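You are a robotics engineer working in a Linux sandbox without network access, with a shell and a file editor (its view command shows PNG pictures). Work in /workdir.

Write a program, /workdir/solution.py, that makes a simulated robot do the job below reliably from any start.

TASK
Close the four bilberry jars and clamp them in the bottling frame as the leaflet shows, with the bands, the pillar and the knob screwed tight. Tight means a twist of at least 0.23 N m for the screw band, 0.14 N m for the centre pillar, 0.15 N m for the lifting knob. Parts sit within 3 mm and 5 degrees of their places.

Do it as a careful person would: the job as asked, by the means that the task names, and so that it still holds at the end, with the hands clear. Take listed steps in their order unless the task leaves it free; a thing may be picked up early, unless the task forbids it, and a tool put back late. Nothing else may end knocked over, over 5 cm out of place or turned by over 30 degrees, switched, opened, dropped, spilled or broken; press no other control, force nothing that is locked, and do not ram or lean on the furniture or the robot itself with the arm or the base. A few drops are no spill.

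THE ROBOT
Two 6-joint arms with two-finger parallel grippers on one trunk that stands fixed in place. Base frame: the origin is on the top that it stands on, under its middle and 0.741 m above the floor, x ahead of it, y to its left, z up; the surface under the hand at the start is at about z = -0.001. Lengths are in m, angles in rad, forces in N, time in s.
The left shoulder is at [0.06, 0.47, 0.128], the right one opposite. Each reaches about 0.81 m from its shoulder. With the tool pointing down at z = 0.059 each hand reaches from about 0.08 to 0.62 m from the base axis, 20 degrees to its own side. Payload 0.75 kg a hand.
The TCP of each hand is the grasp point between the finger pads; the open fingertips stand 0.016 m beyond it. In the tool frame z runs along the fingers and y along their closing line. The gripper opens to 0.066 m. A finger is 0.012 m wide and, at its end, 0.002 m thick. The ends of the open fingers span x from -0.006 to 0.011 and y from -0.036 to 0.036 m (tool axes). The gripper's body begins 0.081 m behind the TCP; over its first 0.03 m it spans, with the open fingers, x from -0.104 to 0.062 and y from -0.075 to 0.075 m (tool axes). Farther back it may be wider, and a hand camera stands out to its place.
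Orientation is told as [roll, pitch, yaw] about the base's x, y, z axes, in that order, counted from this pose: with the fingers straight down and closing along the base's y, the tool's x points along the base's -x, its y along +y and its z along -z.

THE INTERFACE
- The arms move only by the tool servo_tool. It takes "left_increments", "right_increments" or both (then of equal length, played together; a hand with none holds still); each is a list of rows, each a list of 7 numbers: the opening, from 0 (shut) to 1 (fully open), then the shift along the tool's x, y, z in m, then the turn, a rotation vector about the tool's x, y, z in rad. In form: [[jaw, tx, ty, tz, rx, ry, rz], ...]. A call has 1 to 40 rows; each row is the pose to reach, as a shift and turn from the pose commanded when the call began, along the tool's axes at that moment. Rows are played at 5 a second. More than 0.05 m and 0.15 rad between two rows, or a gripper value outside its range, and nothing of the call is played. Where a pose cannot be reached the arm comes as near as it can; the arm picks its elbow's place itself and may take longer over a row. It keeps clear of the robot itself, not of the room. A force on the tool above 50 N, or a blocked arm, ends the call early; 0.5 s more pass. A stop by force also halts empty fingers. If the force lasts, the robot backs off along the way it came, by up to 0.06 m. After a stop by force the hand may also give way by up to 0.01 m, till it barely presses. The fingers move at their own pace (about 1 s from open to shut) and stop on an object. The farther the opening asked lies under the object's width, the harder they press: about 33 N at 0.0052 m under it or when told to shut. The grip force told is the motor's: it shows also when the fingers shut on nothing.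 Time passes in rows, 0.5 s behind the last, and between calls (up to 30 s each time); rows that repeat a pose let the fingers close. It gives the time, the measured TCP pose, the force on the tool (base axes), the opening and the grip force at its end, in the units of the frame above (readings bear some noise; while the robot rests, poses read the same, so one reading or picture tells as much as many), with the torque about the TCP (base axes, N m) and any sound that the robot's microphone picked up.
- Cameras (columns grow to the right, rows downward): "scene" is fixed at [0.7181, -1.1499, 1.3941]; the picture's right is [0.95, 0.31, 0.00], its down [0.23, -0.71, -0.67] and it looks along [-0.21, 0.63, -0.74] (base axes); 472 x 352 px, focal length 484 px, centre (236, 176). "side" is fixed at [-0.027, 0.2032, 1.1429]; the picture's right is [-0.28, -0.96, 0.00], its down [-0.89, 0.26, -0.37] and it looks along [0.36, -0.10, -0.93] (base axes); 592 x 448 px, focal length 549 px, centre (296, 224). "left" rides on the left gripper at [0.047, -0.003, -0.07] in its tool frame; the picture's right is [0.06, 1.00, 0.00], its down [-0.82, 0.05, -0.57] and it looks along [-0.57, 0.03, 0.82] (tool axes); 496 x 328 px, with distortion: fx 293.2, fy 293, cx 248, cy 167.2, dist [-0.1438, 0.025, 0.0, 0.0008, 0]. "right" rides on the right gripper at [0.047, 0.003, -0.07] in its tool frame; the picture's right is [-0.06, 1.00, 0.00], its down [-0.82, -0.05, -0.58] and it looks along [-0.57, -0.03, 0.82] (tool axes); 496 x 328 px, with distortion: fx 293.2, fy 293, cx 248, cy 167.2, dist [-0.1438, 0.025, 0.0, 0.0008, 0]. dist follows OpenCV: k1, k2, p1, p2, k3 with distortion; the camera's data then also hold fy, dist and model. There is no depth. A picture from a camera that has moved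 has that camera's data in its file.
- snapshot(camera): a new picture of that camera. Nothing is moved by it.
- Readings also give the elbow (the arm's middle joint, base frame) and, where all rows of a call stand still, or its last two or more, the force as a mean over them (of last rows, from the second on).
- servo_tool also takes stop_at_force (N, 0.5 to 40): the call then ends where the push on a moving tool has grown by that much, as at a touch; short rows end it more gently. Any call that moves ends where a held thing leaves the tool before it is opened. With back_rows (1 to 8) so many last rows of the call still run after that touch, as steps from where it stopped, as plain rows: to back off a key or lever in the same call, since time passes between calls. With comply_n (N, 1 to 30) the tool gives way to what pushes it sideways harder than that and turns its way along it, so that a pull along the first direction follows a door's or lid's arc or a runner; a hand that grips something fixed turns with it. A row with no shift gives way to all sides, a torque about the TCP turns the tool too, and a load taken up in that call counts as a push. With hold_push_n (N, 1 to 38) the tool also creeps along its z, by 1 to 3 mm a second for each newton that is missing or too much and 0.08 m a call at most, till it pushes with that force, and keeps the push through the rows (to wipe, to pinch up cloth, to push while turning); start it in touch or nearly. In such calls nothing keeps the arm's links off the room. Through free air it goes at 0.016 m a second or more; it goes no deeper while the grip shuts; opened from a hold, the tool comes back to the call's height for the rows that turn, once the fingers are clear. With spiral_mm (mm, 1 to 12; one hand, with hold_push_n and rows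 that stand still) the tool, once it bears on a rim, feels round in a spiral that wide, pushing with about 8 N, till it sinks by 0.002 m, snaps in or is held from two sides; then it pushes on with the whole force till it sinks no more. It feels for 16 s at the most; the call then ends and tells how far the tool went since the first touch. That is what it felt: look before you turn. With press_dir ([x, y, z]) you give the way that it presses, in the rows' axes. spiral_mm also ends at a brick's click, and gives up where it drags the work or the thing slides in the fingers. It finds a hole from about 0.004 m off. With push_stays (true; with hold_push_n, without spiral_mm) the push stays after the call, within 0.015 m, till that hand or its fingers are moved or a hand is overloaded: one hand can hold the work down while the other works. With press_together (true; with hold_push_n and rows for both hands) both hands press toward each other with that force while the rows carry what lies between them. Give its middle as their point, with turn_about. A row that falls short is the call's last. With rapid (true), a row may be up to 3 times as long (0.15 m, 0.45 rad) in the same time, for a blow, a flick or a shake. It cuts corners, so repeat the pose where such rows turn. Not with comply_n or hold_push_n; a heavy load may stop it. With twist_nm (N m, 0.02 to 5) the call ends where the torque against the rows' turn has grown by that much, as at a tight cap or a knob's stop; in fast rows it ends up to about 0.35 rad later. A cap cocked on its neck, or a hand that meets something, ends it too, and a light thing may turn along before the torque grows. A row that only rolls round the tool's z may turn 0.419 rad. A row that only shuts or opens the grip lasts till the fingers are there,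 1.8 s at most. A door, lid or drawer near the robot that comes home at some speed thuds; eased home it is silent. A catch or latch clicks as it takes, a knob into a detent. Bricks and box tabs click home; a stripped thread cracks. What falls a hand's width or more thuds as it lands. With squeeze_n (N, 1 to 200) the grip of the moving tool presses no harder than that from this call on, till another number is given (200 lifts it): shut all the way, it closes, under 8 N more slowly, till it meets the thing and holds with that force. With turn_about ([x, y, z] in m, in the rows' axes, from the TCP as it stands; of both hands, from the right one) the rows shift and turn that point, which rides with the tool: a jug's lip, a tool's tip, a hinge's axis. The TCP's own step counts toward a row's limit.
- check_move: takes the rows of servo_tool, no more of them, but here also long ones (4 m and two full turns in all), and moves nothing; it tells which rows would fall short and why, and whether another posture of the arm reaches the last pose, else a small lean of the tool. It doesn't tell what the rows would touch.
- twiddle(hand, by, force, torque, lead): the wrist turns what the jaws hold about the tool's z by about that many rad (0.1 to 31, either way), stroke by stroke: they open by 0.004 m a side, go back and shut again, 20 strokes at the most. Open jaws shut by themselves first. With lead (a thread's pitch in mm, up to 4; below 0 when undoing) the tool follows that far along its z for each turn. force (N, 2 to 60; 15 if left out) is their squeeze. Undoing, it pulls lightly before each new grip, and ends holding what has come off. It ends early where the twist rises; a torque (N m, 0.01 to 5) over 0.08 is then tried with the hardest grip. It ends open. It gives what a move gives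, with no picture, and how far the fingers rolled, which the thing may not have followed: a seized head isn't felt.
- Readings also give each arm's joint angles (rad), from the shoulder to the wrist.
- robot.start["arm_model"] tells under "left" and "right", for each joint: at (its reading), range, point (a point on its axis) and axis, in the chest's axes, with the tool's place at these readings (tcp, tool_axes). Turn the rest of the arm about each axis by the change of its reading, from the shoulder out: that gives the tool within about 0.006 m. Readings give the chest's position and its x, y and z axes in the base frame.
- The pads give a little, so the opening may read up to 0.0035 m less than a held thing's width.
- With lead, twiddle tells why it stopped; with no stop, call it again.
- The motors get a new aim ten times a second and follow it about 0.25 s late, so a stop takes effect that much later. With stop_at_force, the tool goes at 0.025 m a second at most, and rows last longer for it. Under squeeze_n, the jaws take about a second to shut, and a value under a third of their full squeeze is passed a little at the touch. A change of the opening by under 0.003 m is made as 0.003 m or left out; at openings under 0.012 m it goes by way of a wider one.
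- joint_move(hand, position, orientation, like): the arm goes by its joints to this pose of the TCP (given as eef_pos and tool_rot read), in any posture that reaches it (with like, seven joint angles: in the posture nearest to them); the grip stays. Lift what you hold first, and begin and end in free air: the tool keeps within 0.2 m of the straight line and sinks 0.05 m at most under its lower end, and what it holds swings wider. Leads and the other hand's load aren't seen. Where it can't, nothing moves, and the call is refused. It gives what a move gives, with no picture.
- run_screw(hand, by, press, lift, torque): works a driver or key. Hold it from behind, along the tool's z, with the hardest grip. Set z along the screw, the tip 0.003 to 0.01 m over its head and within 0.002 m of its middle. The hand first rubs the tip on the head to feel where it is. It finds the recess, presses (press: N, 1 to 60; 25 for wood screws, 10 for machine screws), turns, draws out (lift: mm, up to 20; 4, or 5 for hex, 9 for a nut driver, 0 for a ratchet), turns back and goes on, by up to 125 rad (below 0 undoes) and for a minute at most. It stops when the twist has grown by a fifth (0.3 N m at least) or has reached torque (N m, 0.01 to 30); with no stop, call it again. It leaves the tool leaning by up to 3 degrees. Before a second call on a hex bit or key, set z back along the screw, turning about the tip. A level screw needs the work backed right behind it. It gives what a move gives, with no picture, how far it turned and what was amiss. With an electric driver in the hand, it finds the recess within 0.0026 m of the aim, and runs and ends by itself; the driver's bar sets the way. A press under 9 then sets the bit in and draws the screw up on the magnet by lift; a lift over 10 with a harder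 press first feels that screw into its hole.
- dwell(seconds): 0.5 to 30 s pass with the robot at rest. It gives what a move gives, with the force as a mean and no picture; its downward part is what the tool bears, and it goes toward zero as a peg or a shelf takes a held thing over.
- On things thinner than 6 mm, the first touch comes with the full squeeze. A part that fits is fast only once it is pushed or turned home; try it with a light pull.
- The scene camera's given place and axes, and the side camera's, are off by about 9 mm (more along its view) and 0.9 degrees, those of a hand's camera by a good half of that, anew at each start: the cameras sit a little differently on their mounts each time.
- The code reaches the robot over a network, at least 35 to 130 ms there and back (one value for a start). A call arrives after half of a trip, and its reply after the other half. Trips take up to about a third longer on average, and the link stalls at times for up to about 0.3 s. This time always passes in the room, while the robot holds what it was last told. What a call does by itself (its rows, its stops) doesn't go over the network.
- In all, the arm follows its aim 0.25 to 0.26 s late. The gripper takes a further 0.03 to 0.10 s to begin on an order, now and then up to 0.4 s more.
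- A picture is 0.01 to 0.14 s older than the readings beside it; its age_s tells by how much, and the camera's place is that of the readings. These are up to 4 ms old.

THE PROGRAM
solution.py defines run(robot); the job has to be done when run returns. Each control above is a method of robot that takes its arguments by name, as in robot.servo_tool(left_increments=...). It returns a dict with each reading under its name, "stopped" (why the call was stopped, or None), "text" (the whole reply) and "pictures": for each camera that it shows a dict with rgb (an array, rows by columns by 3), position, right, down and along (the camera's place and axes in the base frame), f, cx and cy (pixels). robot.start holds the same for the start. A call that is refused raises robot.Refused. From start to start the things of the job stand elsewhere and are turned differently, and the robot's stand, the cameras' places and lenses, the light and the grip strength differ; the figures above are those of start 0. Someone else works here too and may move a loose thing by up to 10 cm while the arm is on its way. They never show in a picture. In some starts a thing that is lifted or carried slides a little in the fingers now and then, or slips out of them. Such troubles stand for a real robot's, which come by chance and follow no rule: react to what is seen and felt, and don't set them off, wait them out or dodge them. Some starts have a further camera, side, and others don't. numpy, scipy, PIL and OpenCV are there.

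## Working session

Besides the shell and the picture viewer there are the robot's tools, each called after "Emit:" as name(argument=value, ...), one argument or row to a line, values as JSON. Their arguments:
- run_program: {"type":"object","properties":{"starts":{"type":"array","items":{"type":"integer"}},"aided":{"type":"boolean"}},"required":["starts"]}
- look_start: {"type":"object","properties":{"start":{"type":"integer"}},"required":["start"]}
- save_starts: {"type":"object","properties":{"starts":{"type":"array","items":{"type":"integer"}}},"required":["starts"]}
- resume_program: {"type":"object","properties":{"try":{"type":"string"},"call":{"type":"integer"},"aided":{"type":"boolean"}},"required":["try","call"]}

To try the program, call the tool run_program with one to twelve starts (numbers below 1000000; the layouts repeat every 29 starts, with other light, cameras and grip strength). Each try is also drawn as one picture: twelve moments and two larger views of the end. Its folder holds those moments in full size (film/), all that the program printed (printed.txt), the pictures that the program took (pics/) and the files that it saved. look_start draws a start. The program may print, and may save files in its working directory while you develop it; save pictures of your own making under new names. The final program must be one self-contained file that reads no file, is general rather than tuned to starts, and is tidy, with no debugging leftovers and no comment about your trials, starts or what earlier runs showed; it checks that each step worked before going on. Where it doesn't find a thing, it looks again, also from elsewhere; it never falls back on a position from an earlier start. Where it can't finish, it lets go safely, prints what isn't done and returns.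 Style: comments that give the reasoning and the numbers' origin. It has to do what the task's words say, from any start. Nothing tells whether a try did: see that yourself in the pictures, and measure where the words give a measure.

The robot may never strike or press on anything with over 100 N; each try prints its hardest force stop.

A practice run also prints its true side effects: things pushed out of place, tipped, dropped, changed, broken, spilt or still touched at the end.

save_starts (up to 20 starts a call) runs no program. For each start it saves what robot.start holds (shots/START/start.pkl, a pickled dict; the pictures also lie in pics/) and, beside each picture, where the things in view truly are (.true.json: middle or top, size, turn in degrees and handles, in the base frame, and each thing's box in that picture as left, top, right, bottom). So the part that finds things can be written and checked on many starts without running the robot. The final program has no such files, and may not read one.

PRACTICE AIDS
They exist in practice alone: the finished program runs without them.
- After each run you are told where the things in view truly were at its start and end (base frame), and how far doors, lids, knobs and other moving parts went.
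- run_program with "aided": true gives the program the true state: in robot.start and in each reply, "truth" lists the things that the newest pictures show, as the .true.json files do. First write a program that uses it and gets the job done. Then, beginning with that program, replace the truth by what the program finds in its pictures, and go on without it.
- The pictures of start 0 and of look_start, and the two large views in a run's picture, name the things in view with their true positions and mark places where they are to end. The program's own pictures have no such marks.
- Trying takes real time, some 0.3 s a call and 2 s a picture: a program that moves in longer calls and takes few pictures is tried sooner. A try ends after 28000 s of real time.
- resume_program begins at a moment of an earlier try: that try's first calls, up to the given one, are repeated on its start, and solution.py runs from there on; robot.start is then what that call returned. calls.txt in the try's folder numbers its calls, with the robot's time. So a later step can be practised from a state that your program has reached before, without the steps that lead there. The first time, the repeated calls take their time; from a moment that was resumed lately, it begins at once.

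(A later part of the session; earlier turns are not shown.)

```bash
cd /workdir && wc -l src/*.py x/*.py && cat src/i_job.py
```

```text
   158 src/a_geom.py
   309 src/b_arm.py
   132 src/c_shapes.py
   174 src/d_view.py
    69 src/e_calib.py
    84 src/f_find.py
   191 src/g_scene.py
   186 src/h_plan.py
   383 src/i_job.py
    82 x/base0.py
    63 x/dev.py
    26 x/e1.py
    29 x/e2.py
    20 x/e3.py
    15 x/e4.py
    18 x/e5.py
    86 x/e6.py
    11 x/full.py
     1 x/r.py
    47 x/vis0.py
  2084 total
# ----------------------------------------------------------------------------------------
# Handling one part
# ----------------------------------------------------------------------------------------


def approach(arm, tcp, axes):
    """Level to above a pose, then down to it."""
    over = arm.within_reach(np.array([*tcp[:2], arm.tcp[2]]), axes), axes
    if arm.go(between((arm.tcp, arm.axes), over, 0.025, 0.13) + between(over, (tcp, axes), 0.012, 0.13)):
        arm.fix_command()
        arm.line(tcp, axes, 0.012)


def tilted_back(arm, point, axes, drop):
    """The axes that turn into the given ones while the shoulder lowers a point by `drop`."""
    motion = arm.motion_at(point)[:, 1]
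    return rotation(motion[3:] * drop / motion[2]) @ axes


def level_axes(arm, axes, seat, rise):
    """The planned axes, corrected for how the part sits in the fingers, as far as reach allows."""
    for share in (1, 0.5, 0):
        level = rotation(share * (arm.grip is not CRADLE) * np.cross(axes @ arm.held.axes[:, 2], UP)) @ axes
        if seat.shape is JAR:
            level = about_z(wrap(yaw_of(seat.axes) - yaw_of(level @ arm.held.axes), np.pi / 2)) @ level
        if arm.reaches(seat.top + rise * UP - level @ arm.held.top, level):
            break
    return level


def set_down(arm, axes, seat, fit):
    """Centres the held part over its seat and lowers it till it rests. Tells how much too high."""
    foot, aim = arm.held.foot, seat.foot
    axes, hook = level_axes(arm, axes, seat, fit.entry + 0.01), np.zeros(3)
    if fit is FITS[RING]:
        # The ring's free side goes first, low and a little too far, and is drawn back against the neck.
        axes, hook = rotation(0.05 * ahead_of(axes)) @ axes, -0.0015 * axes[:, 1] * [1, 1, 0]
    rest = max(fit.thread, fit.ledge + ((foot - FINGER[1:3]) @ axes[2]).max())
    entry = max(fit.entry, rest)
    inside = max(entry - 0.006, rest)

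    def height():
        log('  pose', (arm.tool.at(foot) - aim) @ about_z(yaw_of(axes)) * 1e3, 'tilt', ((arm.axes @ arm.held.axes)[:2, 2] * 1e3).round(), 'F', arm.force.round(), 'w', arm.width)
        return arm.tool.at(foot)[2] - aim[2]

    start = tilted_back(arm, foot, axes, 0.01)
    approach(arm, aim + hook + (entry + 0.014) * UP - start @ foot, start)
    arm.creep(foot, aim + hook + (entry + 0.009) * UP, start)
    arm.centre(foot, aim + hook + entry * UP, 0.0005 if fit.entry else 0.005)
    beyond = 0.005 if inside == rest else 0.001
    arm.lower(foot, aim[2] + inside, beyond)
    for radius in (0.004, 0.006, 0.008):
        if height() < max(entry - 0.0025, inside + 0.002) or not fit.entry:
            break
        log('  STIR', radius)
        arm.stir(foot, aim, radius, 16, True)
        arm.lower(foot, aim[2] + inside, beyond)
    if inside > rest and height() < entry - 0.0025:
        if inside > rest + 0.004:
            arm.creep(foot, np.array([*arm.tool.at(foot)[:2], aim[2] + rest + 0.003]), axes, 0.01)
        arm.lower(foot, aim[2] + rest, 0.005)
    if hook.any():
        shake = np.outer([0, 1, -1, 0.5, 0], MM * ahead_of(axes))
        arm.sway(foot, np.linspace(0, aim - 0.8 * hook - arm.tool.at(foot), 5) + shake, True)
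    return height() - rest


def let_go(arm):
    """Opens the fingers a little, draws them up clear and backs off to where the camera sees the part."""
    grip, arm.held = arm.grip, None
    arm.poise()
    arm.set_fingers(OPEN if grip is CRADLE else min(arm.width + (0.012 if grip.y else 0.008), OPEN))
    clear = arm.tcp + (grip.touch + grip.beyond + 0.012) * UP
    arm.line(arm.within_reach(clear, arm.axes), arm.axes, 0.012)
    arm.grip, arm.opening = None, OPEN
    back = clear + 0.015 * UP - 0.025 * ahead_of(arm.axes) + grip.y * arm.axes[:, 1]
    arm.line(arm.within_reach(back, arm.axes), arm.axes)


def tighten(arm, torque):
    """Turns on in small steps with the hardest grip. Tells whether the torque was reached.

    The wrist's friction adds 0.04 N m to the reading and its noise 0.02; hence the margin.
    """
    arm.set_fingers(0, 200)
    end = arm.angles[5] + 0.2
    for _ in range(25):
        # The wrist gives by about a tenth of a rad for each N m.
        if arm.roll(np.clip(0.1 * (torque + 0.13 - arm.twist), 0.008, 0.03), 0.01) or arm.angles[5] > end:
            break
        log('    tight R %.3f tq %.2f' % (arm.angles[5], arm.twist), arm.force.round(), arm.width)
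        if arm.twist > torque + 0.11:
            return True
    return False


def screw(arm, axes, seat, rolls):
    """Screws down the part that the hand has set on its thread, stroke by stroke between two
    rolls of the wrist. Returns the angle at which it came tight, or None if it never did."""
    fit, grip = FITS[seat.shape], arm.grip
    point, turned = np.array([0, 0, TIP - grip.beyond]), 0.0
    arm.held = None
    for _ in range(60):
        begin = arm.angles[5]
        arm.poise(sinking=True)
        stopped = arm.roll(max(rolls[1] - begin, 0), 0.1, fit.pitch, twist_nm=0.12)
        tight = stopped and tighten(arm, fit.torque)
        turned += arm.angles[5] - begin
        log('  stroke %.2f R %.2f' % (turned, arm.angles[5]), (arm.tool.at(point) + grip.touch * UP - seat.top) * 1e3, (arm.axes[:2, 2] * 1e3).round(), arm.force.round(), arm.width, state(seat))
        left = fit.thread - fit.pitch * turned / (2 * np.pi)
        if tight or left < -2.5 * fit.pitch:
            return turned if tight else None
        if arm.angles[5] > rolls[1] - 0.2:
            middle = np.array([*arm.tool.at(point)[:2], seat.top[2] + max(left, 0) - grip.touch])
            arm.poise()
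            arm.set_fingers(min(grip.width + 0.012, OPEN))
            if not arm.command_known:
                arm.fix_command()
            if norm(middle - arm.tool.at(point)) > 0.0025 or norm(arm.axes[:, 2] - axes[:, 2]) > 0.03:
                arm.creep(point, middle, rotation(np.cross(arm.axes[:, 2], axes[:, 2])) @ arm.axes, 0.01)
                arm.centre(point, middle, MM)
            # Sixths of a turn bring the pads back on the pillar's flats.
            arm.roll(-np.pi / 3 * ((arm.angles[5] - rolls[0]) // (np.pi / 3)), 0.4)
        arm.set_fingers(0, grip.squeeze)
        if abs(arm.width - grip.width) > 0.004:
            break
    return None


# ----------------------------------------------------------------------------------------
# The job
# ----------------------------------------------------------------------------------------

# Poses as Arm.polar_pose takes them. The first looks sweep the table; the last five go round
# the frame with the wrist turned ever farther, which tells the joints' offsets apart.
PARKED = (0.0, 0.2, 0.3, -0.1)
SWEEP = [(inward, 0.2, 0.3, -0.15) for inward in (-0.7, -0.2, 0.3, 0.8, 1.3, 1.85)]
ROUND = [(1.15, 0.38, 0.26, 0, 1.0), (1.0, 0.42, 0.26, 0, 0.2), (0.9, 0.42, 0.26, 0.1, -0.6),
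         (0.9, 0.42, 0.26, 0, -1.4), (1.0, 0.42, 0.24, -0.1, -2.3)]


class Job:
    def __init__(self, robot):
        self.robot = robot
        self.arms = [Arm(robot, "left"), Arm(robot, "right")]
        self.scene = Scene(self.arms)
        self.tints = {}  # the table's, in each arm's camera
        self.busy = self.arms[1]  # the arm that is not parked

    def look(self, arm):
        return View(arm, self.robot.snapshot(camera=arm.name)["pictures"][arm.name])

    def check_hold(self, arm):
        if arm.held and arm.width < arm.grip.width - 0.003:
            part, arm.held = arm.tool.outside(arm.held), None
            raise self.scene.lose(part, "slipped out of the fingers")

    def travel(self, arm, tcp, axes):
        """A long way. Only one arm is ever over the work; the other is parked first."""
        if self.busy not in (arm, None):
            self.park()
        self.busy = arm
        for _ in range(4):
            if not arm.command_known and arm.tcp[2] > 0.05:
                arm.fix_command()
            mapped = self.scene.room is not None
            stopped = arm.go(route(self.scene, arm, tcp, axes) if mapped else arm.arc((arm.tcp, arm.axes), (tcp, axes)))
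            self.check_hold(arm)
            if not stopped:
                return
            if norm(arm.tcp - arm.within_reach(tcp, axes)) < 0.015:
                arm.fix_command()
                return
            # A soft ring counts as having left the tool whenever it yields.
            if "left the tool" not in stopped:
                break
        raise Trouble(f"the {arm.name} arm did not get through: {stopped}")

    def park(self):
        if self.busy:
            self.travel(self.busy, *self.busy.polar_pose(*PARKED))
        self.busy = None

    def tour(self, arm, poses):
        """Views from these poses, with their colours sorted out."""
        views = []
        for pose in poses:
            self.travel(arm, *pose)
            views.append(self.look(arm))
        for view in views:
            view.colours = Colours(view, self.tints.get(arm) or self.tints.setdefault(arm, table_tint(views)))
        return views

    def sweep(self, arm):
        return self.tour(arm, [arm.polar_pose(*pose) for pose in SWEEP + ROUND])

    def look_round(self, place):
        """Views of a place and of some 15 cm round it, from three sides."""
        arm = min(self.arms, key=lambda arm: norm(place - arm.links.shoulder))
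        poses = []
        for turn in (-0.9, 0, 0.9):
            axes = tool_axes(arm.bearing_to(place) + turn)
            tcp = np.array([*place[:2], self.scene.table + CRUISE]) - np.outer([0.12, 0.08, 0.16, 0.03, 0.2], ahead_of(axes))
            tcp = arm.within_reach(tcp, axes, 0.5)
            poses += [(spot, axes) for spot in tcp[arm.reaches(tcp, axes) & (crowding(self.scene, tcp, axes) < 1)][:1]]
        return self.tour(arm, poses)

    def survey(self):
        views = []
        for arm in self.arms:
            own = self.sweep(arm)
            if not self.scene.calibrate(own):
                raise Trouble("the bottling frame was not found")
            views += own
        self.scene.adjust(views)
        self.scene.take_stock(views)

    def search(self, shape):
        """Looks for missing parts: closely at the likely places, then over the whole table anew."""
        scene = self.scene
        for anew in (False, True):
            if anew and scene.missing(shape):
                scene.find(shape, [view for arm in self.arms for view in self.sweep(arm)])
            for place in scene.hints[shape][:4]:
                if scene.missing(shape):
                    log('SEARCH', shape.name, anew, place * 1e3)
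                    scene.find(shape, self.look_round(place))
            scene.hints[shape] = []

    def locate(self, arm, part, spread):
        seen = sight_loose(self.look(arm), part, spread, 0.05, self.scene.tall([part]))
        show('take', seen)
        if not self.is_there(seen):
            raise self.scene.lose(part, "is not where it was")
        tipped = norm(seen.thing.axes[:, 2] - part.axes[:, 2]) > 0.15
        part.become(seen.thing)
        if tipped:
            raise Trouble(f"the {part.shape.name} needs another grip")

    def is_there(self, seen):
        """Whether a sighting shows its part: by most of its edges, or by some and its colour."""
        if 0.3 < seen.support < 0.55:
            seen.view.colours = Colours(seen.view, self.tints[seen.view.arm])
            log('   colour', coloured_share(seen.view, seen.thing))
            return coloured_share(seen.view, seen.thing) > 0.4
        return seen.support >= 0.55

    def take(self, part, leg):
        scene, arm, grip, axes = self.scene, leg.arm, leg.grip, leg.take
        log('=====', part.shape.name, arm.name, 'lean', tilt_of(axes), 'cost', leg.cost, part.top * 1e3, leg.target.top * 1e3)
        # The first look is along the camera's line of sight to the fingertips, from above the jars.
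        tcp, sight = grip_place(part, grip._replace(y=0), axes), axes @ (PADS - arm.mount()[0])
        self.travel(arm, tcp + sight * max(scene.table + 0.135 - tcp[2], 0.05) / sight[2], axes)
        self.locate(arm, part, 0.005)
        arm.grip, arm.opening = grip, grip.gape
        approach(arm, grip_place(part, grip, axes) + (grip.touch + grip.beyond + 0.012) * UP, axes)
        self.locate(arm, part, 0.002)
        aim = grip_place(part, grip, axes) + axes @ PADS
        arm.creep(PADS, aim + 0.007 * UP, tilted_back(arm, PADS, axes, 0.007))
        arm.centre(PADS, aim, 0.0008)
        arm.lower(PADS, aim[2], 0.005 * (part.shape is RING))
        arm.poise()
        arm.set_fingers(grip.width if grip is CRADLE else 0, grip.squeeze)
        log('  shut', (arm.tool.at(PADS) - aim) @ axes * 1e3, arm.force.round(), arm.width, arm.pinch)
        if abs(arm.width - grip.width) > 0.003 or (grip is CRADLE and arm.pinch > 5):
            raise Trouble(f"the fingers did not close properly on the {part.shape.name}")
        top = aim + axes @ [grip.x - PADS[0], 0, -grip.beyond] + grip.touch * UP
        arm.held = arm.tool.inside(Thing(part.shape, top, about_z(yaw_of(part.axes))))
        arm.held.top[1] = grip.y
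        scene.loose.remove(part)
        scene.hints[part.shape].append(part.top)
        # The first rows are short, so that a ring slides gently off its peg.
        arm.go([(arm.within_reach(arm.tcp + rise * MM * UP, axes), arm.axes) for rise in (1, 3, 6, 9, 12, 18, 26, 36, 50)])
        self.check_hold(arm)

    def sight_held(self, view):
        """Measures how the part sits in the fingers; it may have slid or swung about their closing line."""
        arm, part = view.arm, view.arm.tool.outside(view.arm.held)
        flat = part.shape in (RING, DISC)
        spread = np.array([0.002, 0.0005, 0.003, 0.08, 0.12, 0] if flat else [0.002, 0.0005, 0.002, 0.005, 0.04, 0.005])
        seen = max((Sighting(view, part, spread * scale, axes=view.tool) for scale in (1, 3)), key=lambda s: s.support)
        show('held', seen)
        if not self.is_there(seen):
            raise Trouble(f"the {part.shape.name} does not show in the fingers")
        arm.held = arm.tool.inside(seen.thing)
        return seen.thing

    def sight_stack(self, view, stack, others=()):
        """Measures the frame and the uppermost part of a stack anew."""
        if not self.scene.follow_frame(view, others):
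            raise Trouble("the bottling frame is not where it was")
        if len(stack) > 1:
            guess = self.scene.seat(stack, stack[-1].shape)
            guess.shape = MOUTH if guess.shape is JAR else guess.shape
            seen = Sighting(view, guess, standing(MM), others)
            show('target', seen)
            if seen.support > 0.5 and seen.seen > 0.5:
                stack[-1].become(seen.thing)

    def lay(self, leg):
        """Lays the held part on the table and returns it."""
        arm, spot = leg.arm, leg.target
        self.travel(arm, grip_place(spot, leg.grip, leg.put) + 0.04 * UP, leg.put)
        set_down(arm, leg.put, spot, Fit())
        spot.axes = about_z(yaw_of(arm.axes @ arm.held.axes))
        self.scene.loose.append(spot)
        let_go(arm)
        return spot

    def put(self, leg, stack):
        """Sets the held part on its stack, screws it tight if it has a thread, and checks it."""
        scene, arm, shape = self.scene, leg.arm, leg.target.shape
        self.travel(arm, lookout(scene, leg.target, leg.grip, leg.put), leg.put)
        view = self.look(arm)
        part = self.sight_held(view)
        if shape is not PLATE:
            self.sight_stack(view, stack, [part] * (shape is not RING))
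        seat, fit = scene.seat(stack, shape), FITS[shape]
        excess = set_down(arm, leg.put, seat, fit)
        self.check_hold(arm)
        if excess > 0.005:
            raise Trouble(f"the {shape.name} does not go in")
        if fit.thread:
            turned = screw(arm, leg.put, seat, stroke_range(scene, arm, stack, tilt_of(leg.put)))
            log('  SCREWED', shape.name, turned)
        if shape is PILLAR:
            seat.axes = about_z(yaw_of(arm.axes) + np.pi / 2)
        let_go(arm)
        view = self.look(arm)
        scene.follow_frame(view, [seat])
        guess = Thing(shape, scene.seat(stack, shape).top, seat.axes)
        seen = Sighting(view, guess, [0.0015, 0.0015, 0.002, 0.04, 0.04, 0.02], scene.tall(stack))
        show('set', seen)
        log('  RESULT', shape.name, 'ex %.1f' % (excess * 1e3), (seen.thing.top - guess.top) * 1e3, 'tilt %.1f' % np.degrees(tilt_of(seen.thing.axes)), 'sup %.2f' % seen.support, state(seat))
        if not self.is_there(seen):
            raise scene.lose(guess, "is not on its seat")
        if shape in (RING, DISC) and seen.thing.askew:
            scene.loose.append(seen.thing)
            raise Trouble(f"the {shape.name} sits askew")
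        stack.append(guess)

    def fit(self, part, stack):
        scene, seat = self.scene, self.scene.seat(stack, part.shape)
        if leg := detour(scene, self.arms, part, seat):
            self.take(part, leg)
            part = self.lay(leg)
        leg = best_leg(scene, self.arms, part, GRIPS[part.shape], seat)
        if leg.cost == np.inf:
            raise Trouble(f"the {part.shape.name} or its place is out of reach")
        if part.shape is PLATE:  # in the hand it hides the frame, so that is measured now
            self.travel(leg.arm, lookout(scene, seat, leg.grip, leg.put), leg.put)
            self.sight_stack(self.look(leg.arm), stack)
        self.take(part, leg)
        self.put(leg, stack)

    def free_hand(self):
        """Lays on the table what a hand still carries, or else just opens it and draws it back."""
        arm = self.busy
        try:
            if arm and arm.held:
                self.scene.lose(self.lay(way_to_table(self.scene, arm)), "was laid down")
        finally:
            if arm and arm.grip:
                let_go(arm)

    def assemble(self, shape):
        """Fits all parts of one kind. After a trouble it starts over from what it then sees."""
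        troubles = 0
        while self.scene.waiting(shape):
            self.search(shape)
            if not self.scene.lying(shape):
                raise Trouble(f"a {shape.name} was not found")
            try:
                self.fit(*next_pair(self.scene, self.arms, shape))
            except Trouble as trouble:
                log('TROUBLE', trouble)
                troubles += 1
                if troubles > 6:
                    raise
                self.free_hand()
            save(self)
```

```bash
cd /workdir && cat src/g_scene.py x/dev.py x/full.py x/r.py mk.sh lr lg
```

```text
PARTS = {JAR: 4, RING: 4, DISC: 4, BAND: 4, PILLAR: 1, PLATE: 1, KNOB: 1}  # in the leaflet's order
# How a part sits: its top over the frame's top; how far above home it meets its mate, and the
# fingertips meet a ledge; its thread's length and pitch (all felt with the hand); the task's torque.
Fit = namedtuple("Fit", "top entry ledge thread pitch torque", defaults=[0] * 6)
FITS = {JAR: Fit(0.056, 0.025), RING: Fit(0.057, 0.003, 0.003), DISC: Fit(0.062, 0.007, 0.0075),
        BAND: Fit(0.064, 0.018, 0, 0.006, 0.003, 0.23), PILLAR: Fit(0.0635, 0.0125, 0, 0.0037, 0.00125, 0.14),
        PLATE: Fit(0.087, 0.032), KNOB: Fit(0.112, 0.011, 0, 0.0075, 0.00125, 0.15)}
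PEG_TOP = 0.0275  # of a ring on its peg, over the table


def standing(shift, turn=0.0, rise=MM):
    """The spread of a guess for a thing that stands upright."""
    return np.array([shift, shift, rise, 0, 0, turn])


def sight_loose(view, guess, shift, turn, others):
    """Fits a loose part. A ring may also lie askew, on the edge of its peg or of the rack."""
    seen = Sighting(view, guess, standing(shift, turn * bool(guess.shape.sides)), others)
    if guess.shape is RING and seen.support < 0.8:
        askew = Sighting(view, guess, [shift, shift, 0.004, 0.2, 0.2, 0], others)
        return askew if askew.support > seen.support + 0.15 else seen
    return seen


def coloured_share(view, thing):
    """How much of a part's top shows its colour."""
    inner, outer, depth = FACES[thing.shape]
    outline = circle((inner + outer) / 2)[0]
    points = thing.at(np.column_stack([outline, np.full(len(outline), -depth)]) * MM)
    shown = view.shows(points)
    return sample(view.colours.like[thing.shape], view.project(points)[None])[0] @ shown / max(shown.sum(), 1)


class Scene:
    """What is known of the table: the frame, the parts and the room that is free."""

    def __init__(self, arms):
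        self.calibration = Calibration(arms)
        self.frame, self.loose, self.rack = None, [], []
        self.stacks = [[] for _ in range(5)]  # what stands in each pocket and on the frame's middle, from below
        self.hints = {shape: [] for shape in PARTS}  # places that are worth a closer look
        self.room = None

    @property
    def table(self):
        return self.calibration.table

    def things(self, but=()):
        return [thing for thing in sum(self.stacks, [self.frame] + self.loose + self.rack) if thing not in but]

    def lying(self, shape):
        return [thing for thing in self.loose if thing.shape is shape]

    def waiting(self, shape):
        """The stacks that still lack a part of this kind."""
        stacks = self.stacks[:4] if PARTS[shape] == 4 else self.stacks[4:]
        return [stack for stack in stacks if all(thing.shape is not shape for thing in stack)]

    def missing(self, shape):
        return len(self.waiting(shape)) - len(self.lying(shape))

    def seat(self, stack, shape):
        return Thing(shape, [*stack[-1].top[:2], stack[0].top[2] + FITS[shape].top], about_z(yaw_of(stack[-1].axes)))

    def lose(self, part, how):
        """Forgets a part but for the place to begin looking, and makes the Trouble to raise."""
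        self.loose = [thing for thing in self.loose if thing is not part]
        self.hints[part.shape].insert(0, part.top)
        return Trouble(f"the {part.shape.name} {how}")

    def tall(self, but=()):
        return [thing for thing in self.things(but) if thing.shape in (JAR, PILLAR)]

    def calibrate(self, views):
        """Calibrates one arm on its fingers and on the frame. Tells whether that was found."""
        calibration = self.calibration
        for view in views[1::4]:
            calibration.add_fingers(view)
        self.adjust(views)
        # An uncalibrated camera is up to 6 degrees off, and so some 4 cm at the frame.
        spread = [0.012, 0.012, 0.015, 0.035, 0.035, 0.5]
        for guess, _ in candidates(FRAME, self.table + FRAME.height, views, 3):
            deck = guess.at(FRAME.edges(UP)[0])
            for view in sorted(views, key=lambda view: -view.shows(deck).mean())[:4]:
                first = Sighting(view, guess, spread)
                if first.support > 0.7 and first.seen > 0.5:
                    self.take_frame(first.thing, views)
                    return True
        return False

    def take_frame(self, seen, views):
        if not self.frame:
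            self.frame = Thing(FRAME, [*seen.top[:2], self.table + FRAME.height], about_z(yaw_of(seen.axes)))
        # Both arms have to call the same side of the square its front.
        turn = yaw_of(self.frame.axes) - yaw_of(seen.axes)
        guess = Thing(FRAME, seen.top, about_z(turn - wrap(turn, np.pi / 2) + yaw_of(seen.axes)))
        left = list(views)
        for spread in ([0.015] * 3 + [0.035] * 3, [0.004] * 3 + [0.01] * 3):
            for sighting in [Sighting(view, guess, spread) for view in left]:
                if sighting.support > 0.7 and sighting.seen > 0.3:
                    self.calibration.evidence.append((sighting, self.frame))
                    left.remove(sighting.view)
            self.adjust(views)
            guess = self.frame

    def follow_frame(self, view, others=()):
        """Takes the frame, and all on it, to be where this view shows it."""
        level = Thing(FRAME, [*self.frame.top[:2], self.table + FRAME.height], about_z(yaw_of(self.frame.axes)))
        sighting = Sighting(view, level, [0.002, 0.002, 0.001, 0.003, 0.003, 0.01], [*self.tall(), *others])
        show('frame', sighting)
        if sighting.support > 0.6:
            for thing in sum(self.stacks, []):
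                thing.become(sighting.thing.outside(self.frame.inside(thing)))
            self.frame.become(sighting.thing)
        return sighting.support > 0.6

    def adjust(self, views):
        self.calibration.solve()
        for view in views:
            view.update()

    def confirm(self, guess, views):
        """Fits a guess in the nearest views. Returns its merit, the thing and the good sightings."""
        others, turns = self.tall(), bool(guess.shape.sides)
        near = sorted((view for view in views if view.shows(guess.top, others)),
                      key=lambda view: norm(view.eye - guess.top))[:5]
        rough = [sight_loose(view, guess, 0.004, 0.5, others) for view in near[:3]]
        best = max(rough, key=lambda sighting: sighting.support * min(sighting.seen, 0.8), default=None)
        if not best or best.support < 0.55:
            return 0.0, guess, []
        thing = best.thing
        if not thing.askew:
            thing = Thing(guess.shape, [*thing.top[:2], guess.top[2]], about_z(yaw_of(thing.axes)))
        sightings = [Sighting(view, thing, standing(0.002, 0.06 * turns), others) for view in near]
        # A drawing or a lid at another height shows at another place in each view.
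        merits = [s.support * ramp(norm(s.thing.top - thing.top) / norm(s.view.eye - thing.top), 0.025, 0.012)
                  for s in sightings]
        seen = np.array([s.seen for s in sightings])
        return merits @ seen / (seen.sum() + 0.15), thing, [s for s, m in zip(sightings, merits) if m * s.seen > 0.45]

    def find(self, shape, views):
        """Adds the likeliest of the parts of a kind that are missing; returns their sightings."""
        found = []
        for height in [shape.height] + [PEG_TOP] * (shape is RING):
            for guess, colour in candidates(shape, self.table + height, views, 12):
                if self.vacant(guess) and colour > 0.15:
                    found.append((*self.confirm(guess, views), colour))
        evidence = []
        for merit, thing, sightings, colour in sorted(found, key=lambda entry: -entry[0] - 0.3 * entry[3]):
            if self.missing(shape) and self.vacant(thing):
                log('  found', shape.name, merit, colour, thing.top * 1e3)
                if merit > 0.55:
                    self.loose.append(thing)
                    evidence += [(sighting, thing) for sighting in sightings]
                else:
                    self.hints[shape].append(thing.top)
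        return evidence

    def take_stock(self, views):
        """Finds all parts, which refines the calibration once more, and maps the room."""
        for shape in PARTS:
            self.calibration.evidence += self.find(shape, views)
            self.adjust(views)
        self.calibration.evidence = []
        for stack, (x, y) in zip(self.stacks, POCKETS + [(0, 0)]):
            stack.append(Thing(SPOT, self.frame.at([x * MM, y * MM, 0]), self.frame.axes))
        self.rack = [Thing(RACK, [*ring.top[:2], self.table + RACK.height]) for ring in self.lying(RING)]
        self.map_room(views)

    def vacant(self, guess):
        return all(thing.gap(guess.top) > 0.005 for thing in self.things(but=self.rack))

    def map_room(self, views):
        """Maps the distance to whatever else stands there: all that is neither table nor a part."""
        table, other = np.zeros((2, *GRID.shape[:2]), bool)
        points = GRID + self.table * UP
        for view in views:
            shown = view.shows(points)
            bare = sample(cv2.erode(view.colours.table, np.ones((3, 3))), view.project(points)) > 0.5
            table |= shown & bare
            strange = shown & ~bare
            strange[strange] = ~np.any([thing.hides(points[strange], view.eye, 0.01) for thing in self.things()], 0)
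            other |= strange
        for thing in self.things():
            table |= thing.gap(points) < 0
        other = ndimage.binary_opening(other & ~table, iterations=2)
        # What no view shows goes with whichever of the two lies nearer.
        taken = ndimage.distance_transform_edt(~other) < ndimage.distance_transform_edt(~table)
        self.room = (ndimage.distance_transform_edt(~taken) - ndimage.distance_transform_edt(taken)) * CELL


# ---- dev logging ----
import pickle as _pk, os as _os, traceback as _tb
np.set_printoptions(precision=2,suppress=True,linewidth=200)
_LOG=open('log.txt','w'); _R=[None]; _N=[0]
def log(*a):
    print('%3d'%(_R[0].n if _R[0] else 0),*['%.4g'%x if isinstance(x,(float,np.floating)) else x for x in a],file=_LOG); _LOG.flush()
def show(txt,s):
    _os.makedirs('seen',exist_ok=True); v=s.view; t=s.thing; _N[0]+=1
    log('SEE',_N[0],txt,t.shape.name,'sup %.2f seen %.2f'%(s.support,s.seen),'d',(t.top-s.guess.top)@v.tool*1e3,rotation_vector(t.axes@s.guess.axes.T)@v.tool*1e3)
    P=v.project(t.at(s.points)); ok=np.ones(len(P),bool)
    if hasattr(s,'planes') and len(s.planes)==len(P): ok=(abs(s.equations(t,1)[0])<.9)&(s.clear>.25)
    im=cv2.resize(np.clip(v.image[...,::-1],0,255).astype('u1'),None,fx=2,fy=2,interpolation=cv2.INTER_CUBIC)
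    for p,o in zip(P,ok): cv2.circle(im,tuple(int(x) for x in np.round(16*(2*p+.5))),20,(0,255,0) if o else (0,0,255),-1,cv2.LINE_AA,4)
    cv2.imwrite('seen/%03d.jpg'%_N[0],im[::-1,::-1])
    with open('seen/all.pkl','ab') as f: _pk.dump(dict(i=_N[0],call=_R[0].n,txt=txt,arm=v.arm.name,errors=v.arm.errors,angles=v.angles,read_pose=v.read_pose,width=v.width,shape=t.shape.name,top=t.top,axes=t.axes,gtop=s.guess.top,gaxes=s.guess.axes,support=s.support,seen=s.seen,others=[(o.shape.name,o.top,o.axes) for o in s.others]),f)
def truth(txt='',near=None,r=.03):
    for t in _R[0].last.get('truth') or []:
        if near is None or norm(np.array(t['centre'][:2])-near[:2])<r: log('   TRUE',txt,t['name'],t['centre'],t['foot_top_z'],'yaw',t['yaw'],'tilt',t['tilt'],t['size'])
class Rec:
    def __init__(s,robot):
        s._r=robot; s.start=robot.start; s.Refused=robot.Refused; s.f=open('calls.pkl','wb'); s.n=0; s.last=robot.start; _pk.dump(('start',{},robot.start),s.f); _R[0]=s
    def __getattr__(s,k):
        def f(**kw):
            s.n+=1
            try: r=getattr(s._r,k)(**kw)
            except s.Refused as e:
                _pk.dump((k,kw,{'refused':str(e)}),s.f); s.f.flush(); log('REFUSED',k,e); raise
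            _pk.dump((k,kw,r),s.f); s.f.flush(); s.last=r
            ex=[l for l in r['text'].split('\n') if not l.startswith(('left_','right_','chest','time','taken','truth')) and 'joints allow' not in l and 'stops so far' not in l]
            if ex or r['stopped']: log('   [%s]'%k,' '.join(ex).replace('; the commanded pose is now the measured one',''),'| STOP' if r['stopped'] else '')
            return r
        return f
_SHAPES={s.name:s for s in (FRAME,JAR,RING,DISC,BAND,PILLAR,PLATE,KNOB,RACK,SPOT)}
class _P(_pk.Pickler):
    def persistent_id(s,o):
        if isinstance(o,Rec): return 'robot'
        if isinstance(o,Shape): return o.name
        if isinstance(o,type) and globals().get(o.__name__) is o: return 'class '+o.__name__
class _U(_pk.Unpickler):
    def persistent_load(s,p): return _R[0] if p=='robot' else globals()[p[6:]] if p.startswith('class ') else _SHAPES[p]
def save(job):
    with open('job%d.pkl'%_R[0].n,'wb') as f: _P(f).dump(job)
    log('SAVED')
def restore(robot,run,call):
    Rec(robot).n=call
    return _U(open('/workdir/runs/%s/job%d.pkl'%(run,call),'rb')).load()
def resume(robot,*states):
    Rec(robot); best=None
    for run,call in states:
        job=_U(open('/workdir/runs/%s/job%d.pkl'%(run,call),'rb')).load()
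        d=sum(norm(a.angles-a.links.angles(robot.start[a.name+'_joint angles'])) for a in job.arms)
        if not best or d<best[0]: best=(d,job,run,call)
    _R[0].n=best[3]; log('RESUMED',best[2],best[0]); return best[1],best[2]
def true(name,near):
    T=[t for t in _R[0].last.get('truth') or [] if t['name']==name]
    return min(T,key=lambda t:norm(np.array(t['centre'])-near)) if T else dict(centre=[0,0,0],tilt=-1,yaw=0,foot_top_z=[0,0])
def in_hand(txt,a,sh):
    t=true(sh.name,a.tcp); log('   HAND',txt,(np.array(t['centre'])-a.tcp)@a.axes*1e3,'tilt',t['tilt'],'lean %.0f'%np.degrees(np.arccos(np.clip(-a.axes[2,2],-1,1))),'w',a.width,a.grip)
JARS=[('011_start0',111),('011_start1',109),('011_start26',113)]
def state(T):
    n='bilberry jar' if T.shape is JAR else T.shape.name; t=true(n,T.top); f=true('bottling frame',T.top); b=true('bilberry jar',T.top) if T.shape in (RING,DISC,BAND) else dict(centre=T.top,foot_top_z=f['foot_top_z'][:1]*2) if T.shape is JAR else dict(centre=f['centre'],foot_top_z=f['foot_top_z'][:1]*2)
    d=(np.array(t['centre'])-b['centre'])[:2]*1e3
    return '| TRUE '+('off %.0f top %.0f tilt %d'%(norm(d),(t['foot_top_z'][1]-b['foot_top_z'][1])*1e3,t['tilt']) if norm(d)<40 else '?')+' fr %d %s'%(f['yaw'],(np.array(f['centre'][:2])*1e3).round())
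def work(job,first=False,upto=None):
    try:
        if first: job.survey(); save(job)
        for shape in PARTS:
            job.assemble(shape)
            if shape is upto: break
        log('DONE')
    except Exception as e:
        log('FATAL',_tb.format_exc())
    try: job.free_hand(); job.park()
    except Exception as e: log('FATAL2',_tb.format_exc())
def run(robot): work(Job(Rec(robot)),True)
#!/bin/bash
cat src/*.py "$@" > solution.py; python3 -m py_compile solution.py; date
#!/bin/bash
# lr RUN : per start, one-line digest
for d in runs/$1*; do python3 - $d <<'P'
import sys,re
o=[]; L=open(sys.argv[1]+'/log.txt').read().split('\n'); st=0
for k,l in enumerate(L):
    n=l[:4].strip()
    if 'STIR' in l: st+=1
    if 'RESULT' in l:
        w=l.split(' ex ')[0].split()[-1]; o.append({'pillar':'I'}.get(w,w[0].upper())+'s'*st); st=0
    if 'TROUBLE' in l: o.append('[%s %s]'%(n,re.sub('the |sealing |glass |screw |bottling ','',l.split('TROUBLE ')[1])[:50])); st=0
    if 'SEARCH' in l: o.append('?' if 'False' in l else '??')
    if 'DONE' in l: o.append('DONE '+n)
    if 'FATAL' in l: o.append('FATAL '+n+' '+next((x for x in L[k+1:] if x and x[0]!=' '),'')[-90:])
print(sys.argv[1].split('start')[1],' '.join(o))
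P
done
#!/bin/bash
# lg RUN [include-regex] [exclude-regex]
grep -E "${2:-.}" runs/$1*/log.txt -h | grep -vE "${3:-  at |SEE.*take}" | sed 's/  */ /g; s/\[ /[/g; s/ \]/]/g; s/sealing //; s/bottling //' | cut -c1-${W:-150}
```

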